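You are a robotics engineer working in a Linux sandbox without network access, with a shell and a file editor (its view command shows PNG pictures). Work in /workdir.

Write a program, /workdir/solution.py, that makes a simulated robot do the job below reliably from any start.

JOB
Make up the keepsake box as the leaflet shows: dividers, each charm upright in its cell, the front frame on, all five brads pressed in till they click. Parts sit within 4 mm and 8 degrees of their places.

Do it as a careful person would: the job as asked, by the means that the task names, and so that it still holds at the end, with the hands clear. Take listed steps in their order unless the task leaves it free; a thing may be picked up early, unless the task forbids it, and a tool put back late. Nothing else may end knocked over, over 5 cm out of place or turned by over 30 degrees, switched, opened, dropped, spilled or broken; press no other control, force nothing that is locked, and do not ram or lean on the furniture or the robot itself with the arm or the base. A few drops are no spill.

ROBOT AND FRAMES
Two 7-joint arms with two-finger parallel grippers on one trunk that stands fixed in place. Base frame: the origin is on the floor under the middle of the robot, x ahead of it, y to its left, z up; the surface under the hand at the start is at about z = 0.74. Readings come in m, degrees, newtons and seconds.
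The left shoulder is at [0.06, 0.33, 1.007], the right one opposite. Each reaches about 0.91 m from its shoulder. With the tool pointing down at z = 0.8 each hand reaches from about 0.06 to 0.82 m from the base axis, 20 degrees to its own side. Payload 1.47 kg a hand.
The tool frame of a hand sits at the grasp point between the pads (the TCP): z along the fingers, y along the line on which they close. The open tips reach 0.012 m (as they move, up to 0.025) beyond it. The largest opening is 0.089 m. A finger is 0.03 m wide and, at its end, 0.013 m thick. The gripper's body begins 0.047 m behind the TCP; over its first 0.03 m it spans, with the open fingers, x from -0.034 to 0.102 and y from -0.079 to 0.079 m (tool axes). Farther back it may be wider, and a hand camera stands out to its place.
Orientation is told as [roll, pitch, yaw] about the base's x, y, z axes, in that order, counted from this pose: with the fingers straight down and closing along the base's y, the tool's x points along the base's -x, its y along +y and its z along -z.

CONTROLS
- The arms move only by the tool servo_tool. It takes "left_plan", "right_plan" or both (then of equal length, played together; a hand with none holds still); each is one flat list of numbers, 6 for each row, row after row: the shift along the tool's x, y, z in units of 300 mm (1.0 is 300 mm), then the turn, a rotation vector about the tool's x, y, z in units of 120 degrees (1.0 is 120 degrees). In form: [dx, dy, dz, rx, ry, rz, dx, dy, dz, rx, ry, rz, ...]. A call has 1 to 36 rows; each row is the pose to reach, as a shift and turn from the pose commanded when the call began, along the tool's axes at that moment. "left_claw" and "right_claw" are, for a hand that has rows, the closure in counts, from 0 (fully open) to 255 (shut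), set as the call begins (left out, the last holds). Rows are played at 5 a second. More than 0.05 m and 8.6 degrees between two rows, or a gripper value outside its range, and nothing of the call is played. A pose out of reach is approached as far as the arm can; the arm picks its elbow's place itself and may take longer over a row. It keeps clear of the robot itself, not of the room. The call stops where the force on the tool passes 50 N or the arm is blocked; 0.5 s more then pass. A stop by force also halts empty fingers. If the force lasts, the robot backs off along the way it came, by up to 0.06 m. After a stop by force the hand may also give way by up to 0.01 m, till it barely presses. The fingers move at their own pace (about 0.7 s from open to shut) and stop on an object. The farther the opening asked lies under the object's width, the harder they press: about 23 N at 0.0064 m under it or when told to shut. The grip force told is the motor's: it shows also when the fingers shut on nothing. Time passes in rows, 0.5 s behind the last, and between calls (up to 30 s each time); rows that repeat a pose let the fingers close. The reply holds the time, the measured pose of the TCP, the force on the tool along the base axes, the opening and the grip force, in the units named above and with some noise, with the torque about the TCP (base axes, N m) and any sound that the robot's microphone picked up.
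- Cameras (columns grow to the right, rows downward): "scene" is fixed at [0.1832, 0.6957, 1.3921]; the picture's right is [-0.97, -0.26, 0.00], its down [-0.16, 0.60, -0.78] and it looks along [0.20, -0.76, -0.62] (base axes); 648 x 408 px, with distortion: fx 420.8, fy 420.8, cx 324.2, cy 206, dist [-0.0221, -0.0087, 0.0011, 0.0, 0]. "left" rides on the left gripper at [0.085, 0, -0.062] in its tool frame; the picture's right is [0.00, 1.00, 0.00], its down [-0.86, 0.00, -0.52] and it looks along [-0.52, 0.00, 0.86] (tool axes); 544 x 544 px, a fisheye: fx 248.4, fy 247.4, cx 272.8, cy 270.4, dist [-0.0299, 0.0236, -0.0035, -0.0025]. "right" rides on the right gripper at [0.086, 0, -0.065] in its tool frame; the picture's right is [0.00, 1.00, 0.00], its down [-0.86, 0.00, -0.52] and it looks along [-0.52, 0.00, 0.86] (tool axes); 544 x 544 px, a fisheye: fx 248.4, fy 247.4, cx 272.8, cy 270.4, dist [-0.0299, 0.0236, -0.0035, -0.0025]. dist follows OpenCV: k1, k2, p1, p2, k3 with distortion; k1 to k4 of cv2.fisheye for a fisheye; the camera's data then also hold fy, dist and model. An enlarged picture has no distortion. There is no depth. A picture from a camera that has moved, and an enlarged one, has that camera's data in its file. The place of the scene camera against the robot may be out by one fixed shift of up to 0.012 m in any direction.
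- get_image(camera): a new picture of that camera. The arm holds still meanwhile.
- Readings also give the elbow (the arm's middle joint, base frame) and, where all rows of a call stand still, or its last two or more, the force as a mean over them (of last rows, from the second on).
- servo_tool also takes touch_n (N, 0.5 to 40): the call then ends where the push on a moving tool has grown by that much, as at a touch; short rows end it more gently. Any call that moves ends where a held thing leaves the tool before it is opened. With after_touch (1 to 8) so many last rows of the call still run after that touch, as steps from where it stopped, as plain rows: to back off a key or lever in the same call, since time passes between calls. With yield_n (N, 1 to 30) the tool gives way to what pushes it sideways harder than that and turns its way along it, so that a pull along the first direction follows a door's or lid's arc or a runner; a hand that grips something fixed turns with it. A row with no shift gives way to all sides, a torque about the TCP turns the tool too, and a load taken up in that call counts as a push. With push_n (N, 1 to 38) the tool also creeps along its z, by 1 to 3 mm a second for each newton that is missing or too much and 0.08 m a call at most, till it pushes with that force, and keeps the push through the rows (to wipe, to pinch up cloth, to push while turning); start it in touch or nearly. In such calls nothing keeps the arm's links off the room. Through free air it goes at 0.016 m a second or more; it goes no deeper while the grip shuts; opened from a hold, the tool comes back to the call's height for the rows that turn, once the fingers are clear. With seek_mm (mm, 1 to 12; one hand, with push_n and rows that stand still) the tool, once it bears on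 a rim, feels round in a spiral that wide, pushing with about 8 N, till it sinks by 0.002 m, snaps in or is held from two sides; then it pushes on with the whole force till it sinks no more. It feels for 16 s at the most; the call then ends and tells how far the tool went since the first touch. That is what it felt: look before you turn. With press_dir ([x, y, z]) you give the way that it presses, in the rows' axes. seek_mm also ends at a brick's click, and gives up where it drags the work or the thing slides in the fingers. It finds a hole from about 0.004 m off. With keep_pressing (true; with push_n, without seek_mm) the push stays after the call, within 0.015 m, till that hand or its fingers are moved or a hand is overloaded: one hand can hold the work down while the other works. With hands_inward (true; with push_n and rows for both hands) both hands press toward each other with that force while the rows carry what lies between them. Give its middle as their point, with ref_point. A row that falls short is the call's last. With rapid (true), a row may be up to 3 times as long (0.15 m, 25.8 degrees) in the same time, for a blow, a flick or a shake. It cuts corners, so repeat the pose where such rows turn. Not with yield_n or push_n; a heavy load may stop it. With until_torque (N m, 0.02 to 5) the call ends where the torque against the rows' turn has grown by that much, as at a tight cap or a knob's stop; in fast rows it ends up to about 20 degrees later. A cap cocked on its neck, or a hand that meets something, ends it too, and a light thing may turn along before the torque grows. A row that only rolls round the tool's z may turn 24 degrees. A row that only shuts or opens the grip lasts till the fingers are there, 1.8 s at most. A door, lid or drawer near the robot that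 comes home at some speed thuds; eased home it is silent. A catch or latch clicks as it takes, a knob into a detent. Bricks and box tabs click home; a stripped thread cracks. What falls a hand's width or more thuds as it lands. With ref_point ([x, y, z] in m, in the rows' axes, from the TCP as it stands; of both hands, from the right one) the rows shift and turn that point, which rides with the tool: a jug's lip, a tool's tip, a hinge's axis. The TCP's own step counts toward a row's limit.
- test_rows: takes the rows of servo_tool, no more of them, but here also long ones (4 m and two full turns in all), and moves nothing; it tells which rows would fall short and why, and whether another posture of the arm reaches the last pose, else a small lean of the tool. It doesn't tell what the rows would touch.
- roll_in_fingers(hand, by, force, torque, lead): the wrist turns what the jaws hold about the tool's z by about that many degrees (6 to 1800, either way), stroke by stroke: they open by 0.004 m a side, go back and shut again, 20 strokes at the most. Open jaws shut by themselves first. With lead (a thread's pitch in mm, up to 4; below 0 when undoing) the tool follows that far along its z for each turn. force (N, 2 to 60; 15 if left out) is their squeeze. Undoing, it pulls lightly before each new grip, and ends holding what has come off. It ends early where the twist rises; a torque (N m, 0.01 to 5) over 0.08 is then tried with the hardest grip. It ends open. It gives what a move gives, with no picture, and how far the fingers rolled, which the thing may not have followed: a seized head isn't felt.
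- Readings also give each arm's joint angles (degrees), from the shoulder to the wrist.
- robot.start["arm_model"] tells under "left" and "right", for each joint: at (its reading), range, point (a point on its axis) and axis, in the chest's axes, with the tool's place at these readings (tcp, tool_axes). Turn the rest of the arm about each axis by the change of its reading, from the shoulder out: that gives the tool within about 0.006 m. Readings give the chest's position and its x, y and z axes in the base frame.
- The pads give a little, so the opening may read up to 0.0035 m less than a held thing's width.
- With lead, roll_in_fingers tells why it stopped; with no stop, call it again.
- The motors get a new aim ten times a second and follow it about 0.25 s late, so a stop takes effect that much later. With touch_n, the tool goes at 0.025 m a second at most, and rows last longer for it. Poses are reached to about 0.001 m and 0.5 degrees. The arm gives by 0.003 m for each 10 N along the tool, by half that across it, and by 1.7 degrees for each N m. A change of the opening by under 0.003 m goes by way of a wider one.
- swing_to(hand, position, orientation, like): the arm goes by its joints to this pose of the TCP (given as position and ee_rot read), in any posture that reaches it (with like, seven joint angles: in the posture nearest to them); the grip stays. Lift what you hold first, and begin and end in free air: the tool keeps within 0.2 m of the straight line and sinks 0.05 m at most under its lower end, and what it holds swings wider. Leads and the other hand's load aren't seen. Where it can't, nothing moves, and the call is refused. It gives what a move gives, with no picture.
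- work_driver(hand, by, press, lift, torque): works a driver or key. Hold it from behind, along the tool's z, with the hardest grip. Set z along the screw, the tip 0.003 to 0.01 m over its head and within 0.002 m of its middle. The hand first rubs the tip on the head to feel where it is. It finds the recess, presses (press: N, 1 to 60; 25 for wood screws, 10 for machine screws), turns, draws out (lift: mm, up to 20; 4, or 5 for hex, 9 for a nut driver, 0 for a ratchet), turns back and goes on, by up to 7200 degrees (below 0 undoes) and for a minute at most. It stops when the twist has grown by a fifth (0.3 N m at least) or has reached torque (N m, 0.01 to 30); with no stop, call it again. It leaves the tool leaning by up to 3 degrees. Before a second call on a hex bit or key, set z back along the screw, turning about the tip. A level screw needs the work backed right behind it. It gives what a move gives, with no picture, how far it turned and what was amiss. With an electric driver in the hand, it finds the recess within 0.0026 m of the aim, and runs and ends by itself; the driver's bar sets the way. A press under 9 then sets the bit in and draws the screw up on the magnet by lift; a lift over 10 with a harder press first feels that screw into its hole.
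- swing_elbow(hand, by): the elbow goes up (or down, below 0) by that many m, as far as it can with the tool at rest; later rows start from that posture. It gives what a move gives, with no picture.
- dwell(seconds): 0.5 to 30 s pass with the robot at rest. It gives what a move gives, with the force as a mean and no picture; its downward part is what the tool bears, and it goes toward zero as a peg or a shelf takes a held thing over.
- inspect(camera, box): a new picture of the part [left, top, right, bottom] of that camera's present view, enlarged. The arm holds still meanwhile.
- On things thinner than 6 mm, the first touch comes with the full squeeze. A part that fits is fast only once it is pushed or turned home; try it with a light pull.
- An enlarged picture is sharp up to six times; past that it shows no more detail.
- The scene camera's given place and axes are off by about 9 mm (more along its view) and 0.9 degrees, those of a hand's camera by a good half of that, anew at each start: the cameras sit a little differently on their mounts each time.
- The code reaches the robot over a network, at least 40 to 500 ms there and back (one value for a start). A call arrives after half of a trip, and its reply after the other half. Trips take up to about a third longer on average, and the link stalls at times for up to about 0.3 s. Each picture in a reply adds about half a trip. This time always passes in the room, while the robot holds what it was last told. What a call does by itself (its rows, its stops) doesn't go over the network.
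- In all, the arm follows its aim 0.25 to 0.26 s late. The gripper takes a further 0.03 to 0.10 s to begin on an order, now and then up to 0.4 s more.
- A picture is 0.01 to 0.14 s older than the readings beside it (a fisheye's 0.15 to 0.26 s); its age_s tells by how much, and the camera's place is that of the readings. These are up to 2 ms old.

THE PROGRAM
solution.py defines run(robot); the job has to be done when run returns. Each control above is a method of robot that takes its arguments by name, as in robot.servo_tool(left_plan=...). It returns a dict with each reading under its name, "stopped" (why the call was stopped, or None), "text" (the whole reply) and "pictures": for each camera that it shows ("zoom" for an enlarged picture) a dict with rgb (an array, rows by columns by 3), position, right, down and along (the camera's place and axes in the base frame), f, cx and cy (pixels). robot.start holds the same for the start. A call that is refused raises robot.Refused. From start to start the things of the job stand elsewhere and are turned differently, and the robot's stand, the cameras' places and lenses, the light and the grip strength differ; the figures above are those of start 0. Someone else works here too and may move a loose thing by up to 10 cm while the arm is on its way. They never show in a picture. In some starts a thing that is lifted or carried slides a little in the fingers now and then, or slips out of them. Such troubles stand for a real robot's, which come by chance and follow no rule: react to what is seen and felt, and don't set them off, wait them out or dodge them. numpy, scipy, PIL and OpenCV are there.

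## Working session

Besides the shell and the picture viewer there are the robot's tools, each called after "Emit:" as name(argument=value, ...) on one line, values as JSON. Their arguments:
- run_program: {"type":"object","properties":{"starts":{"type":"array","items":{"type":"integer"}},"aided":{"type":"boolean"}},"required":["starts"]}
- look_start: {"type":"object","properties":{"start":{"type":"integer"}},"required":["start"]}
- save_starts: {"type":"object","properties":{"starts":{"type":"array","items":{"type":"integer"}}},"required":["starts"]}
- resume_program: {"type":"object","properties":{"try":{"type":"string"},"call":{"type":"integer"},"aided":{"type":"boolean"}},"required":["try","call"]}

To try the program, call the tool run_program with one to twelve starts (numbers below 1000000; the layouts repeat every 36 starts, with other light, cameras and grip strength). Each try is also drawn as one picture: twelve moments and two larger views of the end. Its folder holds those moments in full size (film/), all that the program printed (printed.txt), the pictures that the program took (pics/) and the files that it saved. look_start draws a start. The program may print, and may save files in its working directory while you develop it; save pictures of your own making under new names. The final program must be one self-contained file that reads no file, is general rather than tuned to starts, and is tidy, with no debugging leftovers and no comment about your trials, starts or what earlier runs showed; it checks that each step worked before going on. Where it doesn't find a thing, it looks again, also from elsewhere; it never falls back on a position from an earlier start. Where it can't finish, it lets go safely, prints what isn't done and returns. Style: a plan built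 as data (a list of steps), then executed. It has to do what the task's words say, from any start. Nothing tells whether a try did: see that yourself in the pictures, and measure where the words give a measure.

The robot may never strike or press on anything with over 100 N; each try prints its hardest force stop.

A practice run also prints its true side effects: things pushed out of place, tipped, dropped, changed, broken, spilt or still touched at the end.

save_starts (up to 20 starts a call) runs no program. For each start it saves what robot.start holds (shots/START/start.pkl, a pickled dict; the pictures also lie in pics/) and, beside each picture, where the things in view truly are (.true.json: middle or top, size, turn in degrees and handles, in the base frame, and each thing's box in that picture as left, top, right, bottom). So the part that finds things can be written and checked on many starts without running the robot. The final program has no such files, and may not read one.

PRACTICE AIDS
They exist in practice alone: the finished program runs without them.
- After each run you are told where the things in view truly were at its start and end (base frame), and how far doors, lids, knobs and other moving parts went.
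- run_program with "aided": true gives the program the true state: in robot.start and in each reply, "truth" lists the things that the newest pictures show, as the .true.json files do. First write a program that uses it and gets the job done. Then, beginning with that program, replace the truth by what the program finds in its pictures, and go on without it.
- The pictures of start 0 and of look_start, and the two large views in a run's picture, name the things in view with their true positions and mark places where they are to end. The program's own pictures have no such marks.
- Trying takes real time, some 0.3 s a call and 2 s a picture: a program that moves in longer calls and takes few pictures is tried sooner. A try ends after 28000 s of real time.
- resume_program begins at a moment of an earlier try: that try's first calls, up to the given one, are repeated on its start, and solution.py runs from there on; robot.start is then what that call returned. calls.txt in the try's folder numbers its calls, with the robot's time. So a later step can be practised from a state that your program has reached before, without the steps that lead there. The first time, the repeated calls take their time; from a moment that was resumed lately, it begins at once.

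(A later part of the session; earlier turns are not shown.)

```bash
cd /workdir; cat src/f2_parts.py src/f3_kinds.py
```

```text
SURE, LIKELY = 0.8, 0.56
FAR, NEAR, FINE = (5, 3.5, 2.5, 1.6, 1, 1), (3.5, 2.5, 1.6, 1, 1), (1.6, 1, 0.6, 0.4, 0.4)


@dataclass(frozen=True)
class Colour:
    """Ranges of hue (degrees), of its depth and of brightness, in the terms of tones()."""
    hue: float
    spread: float
    depth: tuple
    light: tuple = (-4, 1)

    def likeness(self, tone):
        light, red, green = np.moveaxis(tone, -1, 0)
        depth = np.hypot(red, green)
        astray = np.abs((np.degrees(np.arctan2(green, red)) - self.hue + 180) % 360 - 180)
        slopes = ((self.spread - astray) / (0.7 * self.spread), (depth - self.depth[0]) / (0.3 * self.depth[0]),
                  (self.depth[1] - depth) / 0.1, np.minimum(light - self.light[0], self.light[1] - light) / 0.3)
        return np.prod([np.clip(0.5 + slope, 0, 1) for slope in slopes], axis=0)


def likeness(colours, tone):
    return np.max([colour.likeness(tone) for colour in colours], axis=0)


@dataclass(eq=False)
class Kind:
    """A kind of part: its shape, the colours that it is known by and its lesser ones.

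    Markings tells from a view how well a pose suits the part's way round. Clarity is the share of its edges that a
    good picture shows."""
    name: str
    shape: Shape
    colours: list
    lesser: list = field(default_factory=list)
    markings: callable = None
    clarity: float = 1.0
    clicks: bool = False


@dataclass
class Fit:
    """A part's pose, the share of its edges that the pictures bear out, and whether they show its way round."""
    place: np.ndarray
    agreement: float
    checked: bool = True


def shadow(shape, place, eye, chart):
    """The cells of a chart that the part covers, as seen from the eye."""
    cover = np.zeros(chart.shape, np.uint8)
    eye = apply(inverse(chart.plane), eye)
    for solid in shape.solids:
        rays = apply(inverse(chart.plane) @ place, solid.corners) - eye
        cells = chart.reach - (eye - rays * eye[2] / rays[:, 2:])[:, :2] / chart.step
        cv2.fillConvexPoly(cover, cv2.convexHull(np.round(16 * cells[:, ::-1]).astype(np.int32)), 1, shift=4)
    return cover


def matches(shape, colours, rest, views, point, reach, known):
    """Slides the part's outline, lying in that way and turned all round, over its colours in the views.

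    Known are (shape, pose) pairs whose colour does not count. Gives the chart of the places within reach of the
    point, the poses tried at the point, and a map of scores for each of them."""
    step = max(0.6 * MM, shape.radius / 50, reach / 90)
    band = int(np.ceil(max(4 * MM, shape.radius / 12) / step))
    yaws = np.arange(0, 360 / (shape.likeness_turns if rest[2, 2] ** 2 > 0.9 else 1), min(15, 0.35 / shape.radius))
    places = [shape.resting(turn("z", yaw) @ rest, point) for yaw in yaws]
    plane = shift(*point[:2], apply(places[0], shape.corners)[:, 2].mean())
    patch, middles = Chart(plane, 1.35 * shape.radius + band * step, step), Chart(plane, reach, step)
    chart = Chart(plane, (patch.reach + middles.reach) * step, step)
    scores = np.zeros((len(places), *middles.shape))
    for view in views:
        image = (likeness(colours, tones(chart.draw(view), view.white)) * view.shows(chart.points)).astype(np.float32)
        for other, place in known:
            image *= 1 - cv2.dilate(shadow(other, place, view.eye, chart), np.ones((3, 3), np.uint8))
        for score, place in zip(scores, places):
            cover = shadow(shape, place, view.eye, patch)
            model = 1.7 * cover - 0.7 * cv2.dilate(cover, np.ones((2 * band + 1,) * 2, np.uint8))
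            score += cv2.matchTemplate(image, model.astype(np.float32), cv2.TM_CCORR) / max(cover.sum(), 1) / len(views)
    return middles, places, scores


def candidate(kind, rests, view, point, reach, known, tried):
    """The score and the middle of the likeliest thing of this kind within reach, away from the tried points."""
    best = (0.0, point)
    for rest in rests:
        middles, _, scores = matches(kind.shape, kind.colours, rest, [view], point, reach, known)
        scores = scores.max(axis=0)
        for spot in tried:
            scores *= np.linalg.norm((middles.points - spot)[..., :2], axis=-1) > 0.015 + kind.shape.radius / 8
        if scores.max() > best[0]:
            best = (scores.max(), middles.point(np.unravel_index(scores.argmax(), scores.shape)))
    return best


def edge_marks(kind, view, place, reach):
    """Looks across each edge that the view should show, as far as the reach, for the nearest step in colour.

    Gives the edge points, the directions across them, how far along those the steps lie and how clear they are."""
    shape, eye = kind.shape, apply(inverse(place), view.eye)
    point, along, first, second = shape.edges.transpose(1, 0, 2)
    sight = unit(eye - point)
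    facing = np.sort([(first * sight).sum(axis=1), (second * sight).sum(axis=1)], axis=0)
    rim = (facing[0] < 0) & (facing[1] > 0)
    crease = (facing[0] > 0.12) & ((first * second).sum(axis=1) < 0.6)
    chosen = np.flatnonzero((rim | crease) & (np.abs((along * sight).sum(axis=1)) < 0.93))
    lifted = point[chosen] + 0.2 * MM * (first + second)[chosen]
    hidden = np.any([solid.hides(lifted, eye) for solid in [*shape.solids, *shape.trimmings]], axis=0)
    chosen = chosen[~hidden & view.shows(apply(place, lifted))]
    across = unit(np.cross(along[chosen], sight[chosen]))
    across *= np.where((across * (first + second)[chosen]).sum(axis=1, keepdims=True) < 0, -1, 1)
    points, across, along = apply(place, point[chosen]), across @ place[:3, :3].T, along[chosen] @ place[:3, :3].T
    if not len(points):
        return points, across, np.zeros(0), np.zeros(0)
    step = max(reach / 12, 0.6 * view.grain(points))
    offsets = np.arange(-17, 18) * step
    probes = points[:, None] + offsets[:, None] * across[:, None]
    rgb = sum(view.sample(view.project(probes + aside * along[:, None])) / 3 for aside in (-0.5 * MM, 0, 0.5 * MM))
    tone = tones(rgb, view.white)
    rise = tone[:, 4:] + tone[:, 3:-1] - tone[:, 1:-3] - tone[:, :-4]
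    steep = np.linalg.norm(rise * (0.5, 1.2, 1.2), axis=-1)[:, 1:-1]
    like = likeness(kind.colours + kind.lesser, tone)
    within, beyond, offsets = like[:, :-6], like[:, 6:], offsets[3:-3]
    clear = np.tanh(steep / 0.15) * (0.2 + 0.8 * within) * np.where(rim[chosen, None], 1 - 0.5 * beyond, 0.2 + 0.8 * beyond)
    peaks = (steep[:, 1:-1] >= steep[:, :-2]) & (steep[:, 1:-1] > steep[:, 2:])
    merit = clear[:, 1:-1] * peaks * np.exp(-(offsets[1:-1] / reach) ** 2)
    rows, best = np.arange(len(points)), merit.argmax(axis=1) + 1
    before, at, after = (steep[rows, best + side] for side in (-1, 0, 1))
    finer = np.clip(0.5 * (after - before) / np.maximum(2 * at - before - after, 1e-6), -0.5, 0.5)
    return points, across, offsets[best] + finer * step, clear[rows, best] * (merit.max(axis=1) > 0)


def fit_edges(kind, views, guess, shifts, turns, reaches=FAR, axes=np.eye(3)):
    """Moves the guess till the part's edges lie on those in the views.

    The guess is in doubt by the shifts (millimetres) and turns (degrees), along the given axes or else the base's."""
    place = guess
    doubt = np.concatenate([np.broadcast_to(shifts, 3) * MM, np.radians(np.broadcast_to(turns, 3))])
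    prior = np.kron(np.eye(2), axes.T) / doubt[:, None]
    for reach in np.array(reaches) * MM:
        middle = apply(place, kind.shape.middle)
        points, across, offsets, clear = (np.concatenate(part) for part in zip(*(
            edge_marks(kind, view, place, reach) for view in views)))
        slopes = np.hstack([across, np.cross(points - middle, across)])
        moved = np.array([*(middle - apply(guess, kind.shape.middle)),
                          *Rotation.from_matrix(place[:3, :3] @ guess[:3, :3].T).as_rotvec()])
        change, misses = np.zeros(6), offsets
        for tolerance in (reach, reach / 2, reach / 4):
            weights = clear / (1 + (misses / tolerance) ** 2) ** 2 / (1.5 * reach) ** 2
            change = np.linalg.solve(slopes.T * weights @ slopes + prior.T @ prior,
                                     slopes.T * weights @ offsets - prior.T @ prior @ moved)
            misses = offsets - slopes @ change
        place = pose(middle) @ nudge(change) @ pose(-middle) @ place
    blur = max(0.6 * MM, np.mean([view.grain(middle[None]) for view in views]))
    agreement = np.minimum(clear / 0.4, 1) * np.exp(-(misses / blur) ** 2)
    return Fit(place, agreement.sum() / max(len(agreement), 20) / kind.clarity)


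def icon_likeness(icon, shape, view, place):
    """How like its icon the top of a charm looks, from -1 to 1; nan if the view does not show it."""
    chart = Chart(place @ shift(z=25.5 * MM), 15.5 * MM, 0.25 * MM)
    if apply(inverse(place), view.eye)[2] < 0.06 or view.shows(chart.points[::6, ::6]).mean() < 0.9:
        return np.nan
    image = cv2.blur(chart.draw(view).mean(axis=-1), (8, 8))
    return max(np.corrcoef(image[row:row + 104:8, column:column + 104:8].ravel(), icon.ravel())[0, 1]
               for row in range(6, 23, 2) for column in range(6, 23, 2))


def holes_likeness(shape, view, place):
    """Near 1 if the frame's lone hole shows where it should, and 0.56 if bare wood does; nan if that spot is hidden."""
    chart = Chart(place @ pose(shape.holes[0]), 6 * MM, 0.5 * MM)
    if not view.shows(chart.points[::4, ::4]).all():
        return np.nan
    image = cv2.blur(chart.draw(view).mean(axis=-1), (5, 5))
    return 0.56 + 0.44 * (1 - image[7:-7, 7:-7].min() / np.median(image))


def notch_likeness(shape, view, place):
    """Over 0.8 if a divider's faces are more broken where its notches should be than where it should be whole."""
    eye, along = apply(inverse(place), view.eye), unit(shape.slides[0][:3, 3])
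    breaks = []
    for point, cut in shape.notches:
        outward = (point - shape.middle) * (1 - np.abs(along)) / (2.5 * MM, 2.5 * MM, 7 * MM)
        outward = np.where(np.abs(outward) > 0.99, outward, 0)
        row = apply(place, point + np.array([-9, -2, 0, 2, 9])[:, None] * MM * along)
        heart = apply(place, shape.middle + along * (point @ along))
        crossed = any(solid.distance(heart) < 3 * MM for solid in view.blockers)
        if unit(eye - point) @ outward > 0.25 and view.shows(row).all() and not crossed:
            tone = tones(view.sample(view.project(row)[None])[0], view.white)
            step = np.linalg.norm(tone[1:-1, None] - tone[[0, -1]], axis=-1).min(axis=1).max()
            breaks.append((min(step, 0.3) - 0.12) * (1 if cut else -1))
    return 0.8 + np.mean(breaks) if breaks else np.nan


def right_way_round(kind, views, fit):
    """Gives a fit the half turn that the part's markings may call for. If neither way suits them, it is void."""
    options = [fit.place, fit.place @ kind.shape.flip]
    scores = np.array([[kind.markings(kind.shape, view, place) for place in options] for view in views])
    scores = scores[np.isfinite(scores).all(axis=1)]
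    if not len(scores):
        return replace(fit, checked=False)
    scores = scores.mean(axis=0)
    return Fit(options[scores.argmax()], fit.agreement * (scores.max() > 0.55))


def colour_share(kind, view, place):
    """How much of the part's outline in the view has the colours that it is known by."""
    shape = kind.shape
    chart = Chart(pose(apply(place, shape.middle), view.pose[:3, :3]), 1.3 * shape.radius, shape.radius / 40)
    inside = (shadow(shape, place, view.eye, chart) > 0) & view.shows(chart.points)
    return likeness(kind.colours, tones(chart.draw(view), view.white))[inside].sum() / max(inside.sum(), 1)


def ends_amiss(kind, views, place):
    """Whether a long part's colour stops short of one of its ends, or goes on beyond it, in all views of that spot."""
    for point, inside in kind.shape.ends:
        point = apply(place, [point])
        coloured = [likeness(kind.colours, tones(view.sample(view.project(point)[None]), view.white)).item() > 0.35
                    for view in views if view.shows(point).all()]
        if coloured and inside not in coloured:
            return True
    return False


def broad(ground):
    return [solid for solid in ground if solid.half[:2].min() > 0.05]


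def height_over(ground, points):
    """How far the lowest of the points is above the level blocks under them. A pin may stick in a narrow block."""
    least = np.inf
    for solid in ground:
        local = (points - solid.pose[:3, 3]) @ solid.pose[:3, :3]
        heights = local[(np.abs(local[:, :2]) < solid.half[:2]).all(axis=1), 2] - solid.half[2]
        if solid.pose[2, 2] > 0.999:
            least = min([least, *(heights if broad([solid]) else heights[heights > -4 * MM])])
    return least


def soundest(kind, views, options, ground):
    """The best of these (bonus, fit) pairs, marked down if it floats, is sunk, or lacks the part's colours or ends."""
    shape = kind.shape
    for _, fit in options:
        height = height_over(ground, apply(fit.place, shape.outline))
        fit.agreement -= 10 * max(0.0, height - 3 * MM) + (height < -6 * MM)
    fit = max(options, key=lambda option: option[0] + option[1].agreement)[1]
    if fit.agreement <= 0 or max(colour_share(kind, view, fit.place) for view in views) < 0.2:
        return Fit(fit.place, 0.0)
    sunk = -min(0.0, height_over(broad(ground), apply(fit.place, shape.outline)))
    fit = Fit(raised(fit.place, sunk), fit.agreement - 0.6 * ends_amiss(kind, views, fit.place))
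    return right_way_round(kind, views, fit) if kind.markings else fit


def refine(kind, views, guess, ground):
    """Fits a part from a guess. Unless the views clearly say otherwise, it keeps its lean and lies on the ground."""
    shape = kind.shape
    fit = fit_edges(kind, views, guess, (10, 10, 10 if shape.wobble else 0.3), (0.1, 0.1, 17))
    options = [(0.05, fit)]
    if shape.wobble:
        options.append((0, fit_edges(kind, views, fit.place, 10, (shape.wobble, shape.wobble, 17), NEAR)))
        height = height_over(ground, apply(fit.place, shape.outline))
        if abs(height) < 15 * MM:
            sight = apply(fit.place, shape.middle) - views[-1].eye
            lowered = pose(-height * sight / sight[2]) @ fit.place
            options.append((0.1, fit_edges(kind, views, lowered, (5, 5, 0.3), (0.1, 0.1, 6), NEAR)))
    return soundest(kind, views, options, ground)


def tipped(place, pivot, way, angle):
    """The pose tipped by the angle toward a compass direction, about a point given in its own frame."""
    pivot = pose(apply(place, pivot))
    return pivot @ turn("z", way) @ turn("y", angle) @ turn("z", -way) @ inverse(pivot) @ place


def tumble(kind, views, fit, ground):
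    """Improves on a fit of a small part that may be propped at any angle, by fits from other leans and distances."""
    shape = kind.shape
    while 0.35 < fit.agreement < SURE:
        starts = [tipped(fit.place, shape.heart, way, angle) for way in range(0, 360, 60) for angle in (20, 45)]
        starts += [pose(step * MM * unit(view.eye - fit.place[:3, 3])) @ fit.place for view in views for step in (-6, 6)]
        better = soundest(kind, views, [(0, fit_edges(kind, views, start, 10, 40, NEAR)) for start in starts], ground)
        at_rest = any(abs(lean(fit.place) - lean(rest)) < 1 for rest in shape.rests)
        if better.agreement < fit.agreement + (0.08 if at_rest else 0.015):
            break
        fit = better
    return fit


def guesses(kind, views, point, reach, ground, known):
    """Poses that a part within reach of the point may have: the best upright one, then the others by their score."""
    shape = kind.shape
    around = Chart(pose((*point[:2], 1)), reach, reach / 2).points.reshape(-1, 3)
    floors = {round(1 - height_over(solids, spot[None]), 3) for spot in around for solids in (broad(ground), ground)}
    scored = []
    for rest in shape.rests:
        found = []
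        for floor in floors - {-np.inf}:
            middles, places, scores = matches(shape, kind.colours + kind.lesser, rest, views,
                                              np.array([*point[:2], floor]), reach, known)
            for place, score in zip(places, scores):
                cell = np.unravel_index(score.argmax(), score.shape)
                found.append((score.max(), pose(middles.point(cell) - middles.plane[:3, 3]) @ place))
        distinct = []
        for score, place in sorted(found, key=lambda option: -option[0]):
            apart = [gap(place, other) for _, other in distinct]
            if score > 0.15 and len(distinct) < 4 and all(distance > 7 * MM or angle > 20 for distance, angle in apart):
                distinct.append((score, place))
        if rest is shape.rests[0]:
            yield from (place for _, place in distinct[:1])
        scored += [(score - 0.03 * rank, place) for rank, (score, place) in enumerate(distinct)]
    ranked = [place for _, place in sorted(scored, key=lambda option: -option[0])]
    yield from ranked[:8]
    for place, way in itertools.product(ranked[:2], range(0, 360, 90) if shape.wobble else ()):
        yield tipped(place, shape.middle, way, shape.wobble)


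def locate(kind, views, point, reach, ground, known=(), hints=()):
    """The best fit for a part that lies within reach of the point. Hints are poses that are tried first and favoured."""
    best, bar = Fit(np.eye(4), 0.0), 0.0
    views = [view.behind([solid for solid in ground if solid.distance(point) < 0.05 + kind.shape.radius]) for view in views]
    for index, guess in enumerate(itertools.chain(hints, guesses(kind, views, point, reach, ground, known))):
        fit = refine(kind, views, guess, ground)
        if fit.agreement > bar:
            best, bar = fit, fit.agreement + (0.07 if index < len(hints) and fit.agreement > LIKELY else 0.02)
        if best.agreement > SURE:
            break
    if kind.shape.small and len(views) > 1:
        return tumble(kind, views, best, ground)
    slid = [refine(kind, views, best.place @ slide, ground) for slide in kind.shape.slides if best.agreement > 0.3]
    return max([best, *slid], key=lambda fit: fit.agreement)


PLYWOOD = [Colour(36, 9, (0.3, 0.63), (-4, -0.5)), Colour(42, 7, (0.205, 0.48), (-0.95, 1))]
GOLD, GLARE = Colour(47, 6.5, (0.54, 2)), Colour(57, 9, (0.25, 2), (-0.3, 1))
LONG_DIVIDER = Kind("long divider", LONG, PLYWOOD, markings=notch_likeness)
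SHORT_DIVIDER = Kind("short divider", SHORT, PLYWOOD, markings=notch_likeness)
FRONT_FRAME = Kind("front frame", FRAME, [Colour(24, 9, (0.16, 0.55))], markings=holes_likeness, clarity=0.84)
BRAD_STRIP = Kind("brad strip", STRIP, [Colour(38, 5.5, (0.26, 0.54))])
BRASS_BRAD = Kind("brass brad", BRASS, [GOLD, GLARE], clicks=True)
FLOWER_BRAD = Kind("flower brad", FLOWER, [Colour(0, 13, (0.3, 2))], [GOLD, GLARE], clicks=True)
ICONS = """
|             |   .:+*+:.   |             |   :...:     |             |     :+.     |     +:+.    |     ...     |             |
|   .     .   |  .+#####+.  |             |   ++:++.    | .*#*.  +#*: |    .+*+     |    + : +    |     . .     |  .....      |
|     . ..    |  +*******+  |             |  .+***+.    |.####* *####:|   .+###+    |    .: .:    |  .  . .. .  | .+***+..... |
|    : + :.   | .*********. |         ++*.|  .+****.    |+#####*#####*|  .+#####+   |     .*:     |    .: :.    |:**********+:|
|   .  .  .   | .*********. |:*+.    +#**:|  .+****.    |+###########*|  :*******.  |      *      |   . + * ..  |+***********+|
|     :*:  .  | .****#****. | :###**###*  |   :***+.    |.###########:|  +#######:  |      *      |...:++*++:...|+****##*#***+|
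|.:+:.*#*.:+:.| .*#######*. |  :##:**+#:  |   :****::.  | :#########* |  :*******:  |      +      |.    *#*    .|+****#*+*#**+|
|  .  :*:     |  :*#####*:  |   :##++##   |  .*******:  |  :#######*  |  :+******:  |      +      |...:++*++:...|+******+*#**+|
|   .  .  .   |   :*###*:.  |    .*###:   |  :******#:  |   :#####+   |  +*##**#*:  |      +      |  .. * + .   |+****#***#**+|
|   .: + :    |   .++:++.   |      ..     |  :******#:  |    :###+    |  +*##**#*:  |      +      |    .: :.    |+*****###***+|
|    .. .     |    :++*:    |             |  .*****##:  |     :#+     |  :*******:  |     .*      |  . .. .  .  |:***********+|
|   .     .   |    .***.    |             |  .+*****+.  |      +      | .+*****#*:  |     *#      |     . .     | ............|
|             |    .+*+.    |             |   .+**+:.   |             | .********+  |     :+      |     ...     |             |
"""
WHITE, BLACK = 1, -1


def charm(index, name, colour, ink):
    icon = np.array([[" .:+*#".index(mark) for mark in line.split("|")[index + 1]] for line in ICONS.strip().splitlines()])
    either_way_up = np.array_equal(icon, icon[::-1, ::-1])
    shape = replace(CHARM, turns=2) if either_way_up else CHARM
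    return Kind(f"{name} charm", shape, [colour], markings=partial(icon_likeness, ink * icon))


CHARMS = [charm(index, *looks) for index, looks in enumerate([
    ("snowflake", Colour(-140, 18, (0.22, 2)), WHITE), ("balloon", Colour(49, 8, (0.5, 2)), BLACK),
    ("bird", Colour(100, 26, (0.18, 2)), WHITE), ("cat", Colour(-16, 16, (0.17, 0.5)), BLACK),
    ("heart", Colour(3, 11, (0.42, 2)), WHITE), ("birdcage", Colour(44, 11, (0.125, 0.34)), BLACK),
    ("key", Colour(179, 20, (0.2, 2)), WHITE), ("flower", Colour(-76, 32, (0.15, 2)), WHITE),
    ("camera", Colour(30, 7.5, (0.57, 2)), BLACK)])]
```

```bash
cd /workdir; cat src/g_room.py src/h_planner.py
```

```text
# ------------------------------------------------------------------------------------------------------ getting about

ATTITUDES = np.array([turn("z", way) @ turn("y", tilt) @ turn("z", yaw - way) @ TOOL_DOWN for tilt in (0, 14, 28, 40)
                      for way in (range(0, 360, 45) if tilt else [0]) for yaw in range(0, 360, 30)])

# The table, the wall, the leaflet that leans behind the box, the mat with its less certain border, the dividers' stands.
FURNITURE = [block((-240, 360), (-1500, 600), (-60, -9)), block((350, 500), (-1500, 1500), (-60, 1500)),
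             block((0, 60), (-195, 255), (0, 305)).moved(shift(0.132, 0, -0.009) @ turn("y", 28)),
             block((-203, 105), (-353, 353), (-9, 0)),
             *(bar.block.moved(shift(x=-0.049)) for bar in ring((162, 361), (154, 353), (-9, 0))),
             *(block((x - 6, x + 6), (y - 7, y + 7), (0, 10)) for x in (-139, -181) for y in (-290, -180, -53, 53))]


def furniture(box):
    return [solid.moved(box) for solid in FURNITURE]


def slant(tools):
    """The angle in degrees between the fingers and straight down."""
    return np.degrees(np.arccos(np.clip(-tools[..., 2, 2], -1, 1)))


def viewpoint(hand, point, distance, obstacles, earlier=(), leaning=False):
    """The cost and the tool pose of the handiest look at the point from a side that the earlier tool poses lack."""
    tools = ATTITUDES.copy()
    tools[:, :3, 3] = point - tools[:, :3, :3] @ (CAMERA + CAMERA_AIM * distance)
    joints, margin = hand.arm.solve(tools)
    steepness = np.degrees(np.arccos(-(tools[:, :3, :3] @ CAMERA_AIM)[:, 2]))
    cost = np.abs(joints - hand.joints).max(axis=1) / 4 + ((steepness - 22) / 22) ** 2
    cost += (slant(tools) / 40) ** 2 * (not leaning) + np.maximum(0, 1 - margin / 20)
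    for other in earlier:
        apart = np.degrees(np.arccos(np.clip((tools[:, :3, :3] * other[:3, :3]).sum(axis=1), -1, 1)))
        cost += 3 * np.maximum(0, 1 - apart[:, 0] / 80) + 4 * leaning * np.maximum(0, 1 - apart[:, 2] / 40)
    free = (margin > 4) & (clearance(tools, hand.balls(), obstacles) > 0.02)
    cost = np.where(free, cost, np.inf)
    return cost.min(), tools[cost.argmin()]


def joint_way(arm, first, last):
    shares = np.linspace(0, 1, 41)
    return shares, arm.forward(first + shares[:, None] * (last - first))[0]


def stays_clear(poses, balls, obstacles, margin):
    """Whether a way keeps the margin; near its ends it need keep no more than the ends do."""
    room = clearance(poses, balls, obstacles, margin)
    needed = np.interp(np.linspace(0, 1, len(poses)), (0, 0.2, 0.8, 1), (room[0], margin, margin, room[-1]))
    return (room >= needed - 2 * MM).all()


def route(arm, start, goal, balls, obstacles, margin):
    """Rows that lead from one tool pose to another, in reach and clear of the obstacles; None if there are none."""
    shares, poses = joint_way(arm, *arm.solve([start, goal])[0])
    for end, index, weight in ((start, 0, 1 - shares), (goal, -1, shares)):
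        error = Rotation.from_matrix(end[:3, :3] @ poses[index, :3, :3].T).as_rotvec()
        poses[:, :3, :3] = Rotation.from_rotvec(weight[:, None] * error).as_matrix() @ poses[:, :3, :3]
    flat = np.array([start[:2, 3], goal[:2, 3]]) - arm.shoulder[:2]
    radius = np.interp(shares, (0, 1), np.linalg.norm(flat, axis=1))
    bearing = np.interp(shares, (0, 1), np.arctan2(flat[:, 1], flat[:, 0]))
    height = np.interp(shares, (0, 1), (start[2, 3], goal[2, 3]))
    bulge = np.minimum(1, 6 * np.minimum(shares, 1 - shares))
    detours = itertools.product((0, 0.03, 0.07, 0.12, 0.2, -0.04, -0.1), (0, 0.015, 0.04, 0.08, 0.15))
    for inward, lift in sorted(detours, key=lambda detour: abs(detour[0]) + 3 * detour[1]):
        poses[:, 0, 3] = arm.shoulder[0] + (radius - inward * bulge) * np.cos(bearing)
        poses[:, 1, 3] = arm.shoulder[1] + (radius - inward * bulge) * np.sin(bearing)
        poses[:, 2, 3] = height + lift * bulge
        if stays_clear(poses, balls, obstacles, margin) and (arm.solve(poses[3:-3:2])[1] > 0).all():
            return paced(poses)
    return None


def paced(poses, pace=0.038, turn_pace=7.8):
    """The same way in rows of even effort."""
    steps = [gap(a, b) for a, b in zip(poses, poses[1:])]
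    effort = np.cumsum([0] + [max(distance / pace, angle / turn_pace, 1e-6) for distance, angle in steps])
    places = np.interp(np.linspace(0, effort[-1], int(effort[-1]) + 2)[1:], effort, np.arange(len(poses)))
    return [between(poses[int(place)], poses[min(int(place) + 1, len(poses) - 1)], place % 1) for place in places]


def way_round(arm, start, goal, balls, obstacles):
    """The rows of a route; where none leads straight there, of two that meet at a point beside one of the ends."""
    leg = partial(route, arm, balls=balls, obstacles=obstacles, margin=0.012)
    rows = leg(start, goal)
    asides = [shift(x=-0.12), shift(y=-0.1), shift(y=0.1), shift(z=0.1)]
    for point in [point for end in (goal, start) for point in (end @ shift(z=-0.1), *(aside @ end for aside in asides))]:
        if rows is None and arm.solve([point])[1][0] > 3 and clearance([point], balls, obstacles)[0] > 0.012:
            first, second = leg(start, point), leg(point, goal)
            rows = first and second and first + second
    if rows is None:
        raise Trouble("there is no clear way for the arm")
    return rows


def travel(hand, goal, obstacles):
    """Takes the hand, and what it holds, to a tool pose through free air."""
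    balls = hand.balls()
    joints = hand.arm.solve([goal])[0][0]
    far = np.abs(joints - hand.joints).max() > np.radians(15)
    free = far and hand.load is None and stays_clear(joint_way(hand.arm, hand.joints, joints)[1], balls, obstacles, 0.03)
    if not (free and hand.swing(goal, joints)):
        hand.play(way_round(hand.arm, hand.aim, goal, balls, obstacles))
    if not hand.readings["stopped"]:
        hand.settle()
    distance, angle = gap(hand.tool, goal)
    if distance > 6 * MM or angle > 3:
        raise Trouble(f"the {hand.name} hand did not get to where it was sent ({hand.readings['stopped']})")


# ----------------------------------------------------------------------------------------------------- choosing holds

HOVER = 0.055


@dataclass
class Move:
    """One carry: the hand, its pinch and tilt, its pose at the pick, the part's pose in it, and where that goes."""
    hand: Hand
    pinch: Pinch
    tilt: int
    pick: np.ndarray
    held: np.ndarray
    goal: np.ndarray
    final: bool
    cost: float
    passes: bool = False

    @property
    def width(self):
        return self.pinch.width


def hold_costs(hands, shape, pinch, place, obstacles, play, drop, budget):
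    """What each hold costs with the part at that place: an array over hands, the part's spins, attitudes and spots.

    Holds that would cost more than the budget are not looked into."""
    tools = place @ shape.spins[:, None, None] @ pinch.tools
    samples = tools[:, :, tools.shape[2] // 10]
    slanted = (slant(samples) / 35) ** 2
    posture = np.full((len(hands), *slanted.shape), np.inf)
    tried = (slanted < 3.6) & (slanted + pinch.costs.min(axis=1) < budget)
    for index, hand in enumerate(hands if tried.any() else ()):
        margin = hand.arm.solve([*samples[tried], *(shift(z=HOVER) @ samples[tried])])[1].reshape(2, -1).min(axis=0)
        posture[index, tried] = np.where(margin > 3, slanted[tried] + np.maximum(0, 1 - margin / 25), np.inf)
    wanted = posture.min(axis=0)[..., None] + pinch.costs < budget
    fit = np.full(wanted.shape, np.inf)
    for lift in np.arange(0, drop + 1e-6, 2 * MM):
        lifted = shift(z=lift) @ tools[wanted]
        fingers = clearance(lifted, finger_balls(pinch.width, play), obstacles, 2.5 * MM)
        clear = fingers > 0.5 * MM
        body = np.zeros(len(lifted))
        body[clear] = clearance(lifted[clear], body_balls(pinch.width + play), obstacles, 15 * MM)
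        cost = 120 * lift + 0.3 * (1 - fingers / (2.5 * MM)) + 0.8 * (1 - body / (15 * MM))
        fit[wanted] = np.where(body > 1 * MM, cost, np.inf)
        wanted &= ~np.isfinite(fit)
    return posture[..., None] + fit


def choose_move(hands, part, pinches, start, goal, obstacles, stages=list, habits=(0,), at_start=()):
    """The first carry on the cheapest way from start to goal, by way of the stages if need be; or None.

    The habits are an extra cost for each hand, and so is each use that a hold has had. At the start there may be
    further obstacles."""
    def survey(place, play, drop, budget, further=()):
        return [hold_costs(hands, shape, pinch, place, [*obstacles, *further], play, drop, budget) for pinch in pinches]

    def best_of(costs):
        return np.concatenate([cost.min(axis=1).reshape(len(hands), -1) for cost in costs], axis=1)

    shape = part.shape
    holds = [(index, *cell) for index, pinch in enumerate(pinches) for cell in np.ndindex(pinch.costs.shape)]
    own = np.array([1.5 + pinches[index].costs[attitude, spot] + 0.7 * part.holds.count((pinches[index], attitude // 2))
                    for index, attitude, spot in holds])
    places, to_go = [goal], np.zeros(1)
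    for budget, good in ((1.3, 3.4), (2.6, 5.5), (8, 6.5)):
        picks, puts = survey(start, PICK_PLAY, 0, budget, at_start), [survey(goal, PUT_PLAY, shape.drop, budget)]
        first = own + best_of(picks) + np.array(habits)[:, None]
        if (first + best_of(puts[0])).min() < good:
            break
    else:
        places += stages() if np.isfinite(first).any() else []
        puts += [survey(place, PUT_PLAY, shape.drop, 6) for place in places[1:]]
        ends = np.array([best_of(put) for put in puts])
        links = np.array([np.zeros(len(places))] + [
            (own + best_of(survey(place, PICK_PLAY, 0, 4.5)) + ends).min(axis=(1, 2)) for place in places[1:]])
        to_go = links[:, 0]
        for _ in range(2):
            to_go = np.minimum(to_go, (links + to_go).min(axis=1))
    totals = np.array([first + best_of(put) + rest for put, rest in zip(puts, to_go)])
    if not np.isfinite(totals).any():
        return None
    target, hand, hold = np.unravel_index(totals.argmin(), totals.shape)
    index, attitude, spot = holds[hold]
    here, there = (shape.spins[costs[index][hand, :, attitude, spot].argmin()] for costs in (picks, puts[target]))
    tool = here @ pinches[index].tools[attitude, spot]
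    return Move(hands[hand], pinches[index], attitude // 2, start @ tool, inverse(tool),
                places[target] @ there @ inverse(here), target == 0, totals.min())


def choose_drag(hands, part, obstacles):
    """The level shift that leads a part, past the obstacles and not off its support, to where it is best gripped."""
    shape, start = part.shape, part.place
    balls = shape.balls(raised(start, 1 * MM))
    higher = [solid for solid in obstacles if solid.corners()[:, 2].max() > balls[:, 2].min() + 1 * MM]
    ways = [apply(turn("z", angle), (length, 0, 0)) for length in (0.012, 0.03, 0.08, 0.22) for angle in range(0, 360, 30)]

    def cost(way):
        room = clearance([pose(way * share) for share in np.linspace(0, 1, 20)], balls, higher, 0.02)
        scrape = max(0, min(room[0], 0) - room.min())
        beyond = apply(pose(way + 0.01 * unit(way)) @ start, shape.middle)
        if scrape > 1.5 * MM or not np.isfinite(height_over(obstacles, beyond[None])):
            return np.inf
        grip = min((hold_costs(hands, shape, pinch, pose(way) @ start, obstacles, PICK_PLAY + 2 * MM, 0, 3)
                    + pinch.costs).min() for pinch in shape.pinches)
        repeats = sum(unit(way) @ unit(earlier) > 0.8 for earlier in part.drags)
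        return min(grip, 6) - 100 * room[-1] + 2000 * scrape + 15 * np.linalg.norm(way) + repeats

    return min(ways, key=cost)


def choose_passing(hands, part, goal, obstacles, point):
    """The cheapest carry to a point in the air at which the other hand can take the part on to its goal; or None."""
    shape, options = part.shape, []
    for (giver, taker), offer, yaw in itertools.product((hands, hands[::-1]), shape.offers, range(0, 360, 45)):
        meeting = shape.resting(turn("z", yaw) @ offer, point)
        first = choose_move([giver], part, shape.giving, part.place, meeting, obstacles)
        if first is not None:
            tool = first.goal @ inverse(first.held)
            facing = tool[:3, 2] @ (taker.arm.shoulder - giver.arm.shoulder) > 0.1
            second = facing and choose_move([taker], part, shape.pinches, meeting, goal, obstacles,
                                            at_start=hand_bulk(tool, first.width))
            options += [replace(first, final=False, passes=True, cost=first.cost + second.cost)] if second else []
    return min(options, key=lambda move: move.cost, default=None)
```

```bash
cd /workdir; cat src/i_bench.py
```

```text
# ---------------------------------------------------------------------------------------------------------- the bench

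MAT_HEIGHT = 0.749
PARKED = {name: shift(0.32, y, 1.05) @ turn("z", 90) @ TOOL_DOWN for name, y in (("left", 0.58), ("right", -0.55))}
LOOKOUTS = [(-0.09, 0.32), (-0.09, 0.1), (-0.09, -0.14), (-0.09, -0.38), (0.16, -0.38), (0.16, -0.14), (0.16, 0.32)]
SWEEP = 0.15
RIM_COLOUR = np.array([0.85, 0.81, 0.73])
KIT = [FRONT_FRAME, BRAD_STRIP, *[LONG_DIVIDER] * 2, *[SHORT_DIVIDER] * 2, *CHARMS, FLOWER_BRAD, *[BRASS_BRAD] * 4]


@dataclass(eq=False)
class Part:
    """One thing on the table, with the holds and drags tried on it. Its place is None while it is lost or held."""
    kind: Kind
    place: np.ndarray = None
    last_seen: np.ndarray = None
    step: "Step" = None
    seated: bool = False
    stuck: bool = False
    sounds: list = field(default_factory=list)
    holds: list = field(default_factory=list)
    drags: list = field(default_factory=list)

    @property
    def clicked(self):
        return self.sounds[-1:] == ["snap"]

    @property
    def shape(self):
        return self.kind.shape

    @property
    def middle(self):
        return apply(self.place, self.shape.middle)

    def lose(self):
        self.last_seen, self.place, self.seated = self.middle, None, False


class Bench:
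    """What is known of the table, and the looking that keeps it so."""

    def __init__(self, robot):
        readings = dict(robot.start)
        self.hands = [Hand(robot, name, readings) for name in ("left", "right")]
        self.parts = [Part(kind) for kind in KIT]
        self.frame = self.parts[KIT.index(FRONT_FRAME)]
        self.box = self.home = None
        self.active = None
        self.done = set()

    def others(self, part=None):
        return [other for other in self.parts if other is not part and other.place is not None]

    def ground(self, part=None):
        """All that stands on the table, but for this part."""
        things = [solid for other in self.others(part) for solid in other.shape.blocks(other.place)]
        return furniture(self.home) + BOX.blocks(self.box) + things

    def airspace(self):
        """What a hand on its way keeps clear of: the ground, and a layer over it in which loose things may lie."""
        layer = block((-240, 360), (-600, 500), (-9, 34)).moved(self.home)
        return [layer] + [solid for solid in self.ground() if solid.corners()[:, 2].max() > self.home[2, 3] + 34 * MM]

    def partner(self, hand):
        return self.hands[hand is self.hands[0]]

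    def move(self, hand, tool):
        """Takes a hand to a tool pose, past the other."""
        travel(hand, tool, self.airspace() + self.partner(hand).bulk())

    def park(self, hand):
        if gap(hand.tool, PARKED[hand.name])[0] > 0.02:
            self.move(hand, PARKED[hand.name])

    def send(self, hand, tool):
        """Takes a hand to a tool pose, once the other is out of the way."""
        self.park(self.partner(hand))
        self.active = hand
        self.move(hand, tool)

    def view_from(self, point, distance, earlier=(), hands=None, leaning=False):
        """Brings a hand's camera to bear on the point, and gives that hand."""
        hands = hands or [hand for hand in self.hands if hand.load is not None] or self.hands
        options = [(*viewpoint(hand, point, distance, self.airspace(), earlier, leaning), hand) for hand in hands]
        cost, tool, hand = min(options, key=lambda option: option[0] + 0.8 * (option[2] is not self.active))
        if not np.isfinite(cost):
            raise Trouble("no camera can be brought to the spot")
        self.send(hand, tool)
        return hand

    # The box

    def sight_box(self):
        """Finds the box roughly, from the height at which the left hand starts."""
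        hand = self.hands[0]
        start = hand.aim
        for x, y in ((0, 0), (-0.06, 0.12), (-0.06, -0.1), (0.06, 0)):
            hand.glide(shift(x, y) @ start)
            box, score = spot_box(hand.look(), MAT_HEIGHT)
            if score > 1.8:
                self.box, self.home = box, pose(box[:3, 3])
                return
        raise Trouble("the box is not in sight")

    def box_sighting(self, hand):
        """Looks for the box anew. Gives its rough pose and a view with its holes."""
        tools = []
        for aside in (0, 0, 0.12, -0.12):
            self.view_from(self.box[:3, 3] + (0, aside, BOX_TOP), 0.29, tools, [hand])
            tools.append(hand.tool)
            rough = spot_box(hand.look(), self.box[2, 3])[0]
            view = hand.look_closely(apply(rough, BOX_HOLES * (1.25, 1.25, 1)))
            options = [(box, spot_holes(view, box, BOX_HOLES, BOX.hole_radius, 0.02))
                       for box in (rough @ turn("z", angle) for angle in (0, 90, 180, 270))]
            box, holes = max(options, key=lambda option: len(option[1]))
            if len(holes) == len(BOX_HOLES):
                return box, (view, holes)
        raise Trouble("the box's holes are not to be seen")

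    def calibrate(self, hand):
        """Measures the box's pose, how the hand's camera sits on its mount, and its colour cast."""
        box, sighting = self.box_sighting(hand)
        sightings, tools = [sighting], [hand.tool]
        for aside in (0.04, -0.04, 0):
            box, hand.mount, _ = fit_mount(sightings, box)
            self.view_from(apply(box, (0, aside, BOX_TOP)), 0.25, tools, [hand], leaning=True)
            tools.append(hand.tool)
            view = hand.look_closely(apply(box, BOX_HOLES * (1.2, 1.2, 1)))
            sightings.append((view, spot_holes(view, box, BOX_HOLES, BOX.hole_radius, 0.02)))
        box, hand.mount, miss = fit_mount(sightings, box)
        if miss > 0.15 * MM or sum(len(holes) for _, holes in sightings) < 15:
            raise Trouble("the views of the box do not agree")
        self.box, self.home = pose(box[:3, 3]) @ turn("z", heading(box)), pose(box[:3, 3])
        rim = apply(box, [between(pose(BOX_HOLES[a]), pose(BOX_HOLES[b]), share)[:3, 3]
                          for a, b in ((1, 2), (2, 4), (4, 3), (3, 1)) for share in np.linspace(0.1, 0.9, 20)])
        colours = [view.sample(view.project(rim[view.shows(rim)])[None])[0] for view, _ in sightings]
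        hand.white = np.median(np.concatenate(colours), axis=0) / RIM_COLOUR

    def level(self, box):
        return pose((*box[:2, 3], self.box[2, 3])) @ turn("z", heading(box))

    def move_box(self, box):
        self.box = self.level(box)
        for part in self.parts:
            if part.seated:
                part.place = self.box @ part.step.seat

    def box_in_place(self, view, blockers):
        """Checks the box's pose by its open holes, and by the frame once that is on.

        A small shift is followed, unless the view is too flat to measure by."""
        frame = self.frame
        view = view.behind([solid for part in self.others(frame) for solid in part.shape.blocks(part.place)] + blockers)
        shape, place, slack = BOX, self.box, 6 * MM
        if frame.seated:
            fit = fit_edges(FRONT_FRAME, [view], frame.place, (4, 4, 0.1), (0.05, 0.05, 2))
            if fit.agreement < LIKELY:
                return False
            shape, place, slack = FRAME, fit.place, 2 * MM
        holes = np.array([hole for hole in shape.holes if view.shows(Chart(place @ pose(hole), 8 * MM, 4 * MM).points).all()])
        found = spot_holes(view, place, holes, shape.hole_radius, slack) if len(holes) else {}
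        seen, miss = fit_holes(view, found, place, holes, slack / 2) if found else (place, 0.0)
        if miss > 0.7 * MM or len(found) < 2 and not frame.seated:
            return False
        box = self.level(seen @ inverse(frame.step.seat) if frame.seated else seen)
        if view.eye[2] - box[2, 3] < 0.135:
            return np.abs(apply(box, BOX_HOLES) - apply(self.box, BOX_HOLES)).max() < 2.5 * MM
        self.move_box(box)
        return True

    def find_box(self, hand):
        """Finds the box again after it has been moved; under the frame, by the frame."""
        if self.frame.seated:
            for reach in (0.1, 0.01):
                self.move_box(self.examine(self.frame, reach).place @ inverse(self.frame.step.seat))
        else:
            box, (view, found) = self.box_sighting(hand)
            self.move_box(fit_holes(view, found, box, BOX_HOLES, 0.02)[0])

    # The parts

    def fit(self, part, views, point, reach, hints=()):
        """Locates the part near the point.

        A pose in the box's walls, or one that a twin of the part has, is void; one that cuts into a charm is doubtful."""
        twins = [other for other in self.others(part) if other.kind.colours == part.kind.colours]
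        fit = locate(part.kind, views, point, reach, self.ground(part), [(twin.shape, twin.place) for twin in twins], hints)
        middle = apply(fit.place, part.shape.middle)
        taken = any(np.linalg.norm(middle - twin.middle) < 9 * MM for twin in twins)
        walled = min(solid.distance(middle) for solid in BOX.blocks(self.box)) < 0
        charms = [solid for other in self.others(part) if other.kind in CHARMS for solid in other.shape.blocks(other.place)]
        fit.agreement -= 0.2 * (clearance([fit.place], part.shape.balls(), charms)[0] < -3 * MM)
        return Fit(fit.place, 0.0) if taken or walled and not part.kind.clicks else fit

    def examine(self, part, reach=0.02):
        """Looks at a part from two sides, or from three if need be, and gives its fit."""
        views = []
        for _ in range(3):
            hand = self.view_from(part.middle, 0.15 + 0.8 * part.shape.radius + reach, [view.tool for view in views])
            views.append(hand.look_closely(part.shape.surroundings(part.place, reach)))
            if len(views) > 1:
                fit = self.fit(part, views, part.middle, reach, [part.place])
                if fit.agreement > LIKELY:
                    return fit
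        raise Trouble(f"the {part.kind.name} is not where it was taken to be")

    def review(self, part):
        """Takes the part's place from a close look; if that does not show it, it is lost."""
        try:
            part.place = self.examine(part).place
        except Trouble:
            part.lose()

    def search(self, wanted):
        """Looks for lost parts where they were last seen and then all over the table, in two rounds from two sides."""
        near = [(*part.last_seen[:2], self.home[2, 3]) for part in wanted if part.last_seen is not None]
        for points in (near, apply(self.home, [(x, y, 0) for x, y in LOOKOUTS])):
            earlier = [[] for _ in points]
            for keen, (point, tools) in itertools.product((False, True), zip(np.array(points), earlier)):
                missing = [part for part in wanted if part.place is None]
                if not missing:
                    return
                hand = self.view_from(point, 0.3, tools)
                tools.append(hand.tool)
                for part in self.sweep(hand, point, missing, keen):
                    self.review(part)

    def sweep(self, hand, point, missing, keen):
        """Finds what it can of the missing parts round a point, from where the hand is. Gives those still in doubt.

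        A keen sweep also follows up faint signs, and signs on top of other things."""
        wide = hand.look().behind([solid for solid in furniture(self.home) if lean(solid.pose) > 1])
        tried, doubtful = {part.kind: [] for part in missing}, []
        for part in missing:
            kind = part.kind
            known = [(other.shape, other.place) for other in self.others() if other.kind.colours == kind.colours
                     or not keen and not (kind.clicks and other.kind is BRAD_STRIP)] + [(BOX, self.box)] * (not keen)
            rests = part.shape.rests if keen or part.last_seen is not None else part.shape.rests[:1]
            while part.place is None and len(tried[kind]) < 3 + keen:
                score, middle = candidate(kind, rests, wide, point, SWEEP, known, tried[kind])
                if score < (0.17 if keen else 0.3):
                    break
                view = hand.look_closely(middle + (part.shape.radius + 0.015) * np.vstack([np.eye(3)[:2], -np.eye(3)[:2]]))
                fit = self.fit(part, [view], middle, 0.02)
                if fit.agreement > 0.45:
                    part.place = fit.place
                    plain = fit.agreement > 0.72 and fit.checked and lean(fit.place) < 1
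                    if not plain or kind.clicks or part.last_seen is not None:
                        doubtful.append(part)
                else:
                    tried[kind].append(middle)
        return doubtful

    def things(self, part):
        """All that stands higher than the mat, but for this part."""
        return [solid for solid in self.ground(part) if solid.corners()[:, 2].max() > self.home[2, 3] + 1 * MM]

    def free_spots(self, part):
        """The two spots on the mat nearest to the box that have room for the part."""
        shape, things, spots = part.shape, self.things(part), []
        points = Chart(self.home @ shift(x=-0.05), (0.16 - shape.radius / 2, 0.36 - shape.radius), 0.02).points.reshape(-1, 3)
        room = np.min([solid.distance(points + 5 * MM * UP) for solid in things], axis=0)
        merit = np.minimum(room, shape.radius + 0.05) - 0.03 * np.linalg.norm(points - self.home[:3, 3], axis=1)
        for _ in range(2):
            spots.append(points[merit.argmax()])
            merit[np.linalg.norm(points - spots[-1], axis=1) < 0.1] = -1
        return spots

    def stages(self, part):
        """Poses in which the part could be set down on the mat."""
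        shape = part.shape
        places = [shape.resting(turn("z", yaw) @ stance, spot) for spot in self.free_spots(part)
                  for stance in shape.stances for yaw in range(0, 360 if lean(stance) else 360 // shape.turns, 45)]
        return [place for place, free in zip(places, clearance(places, shape.balls(), self.things(part))) if free > 4 * MM]
```

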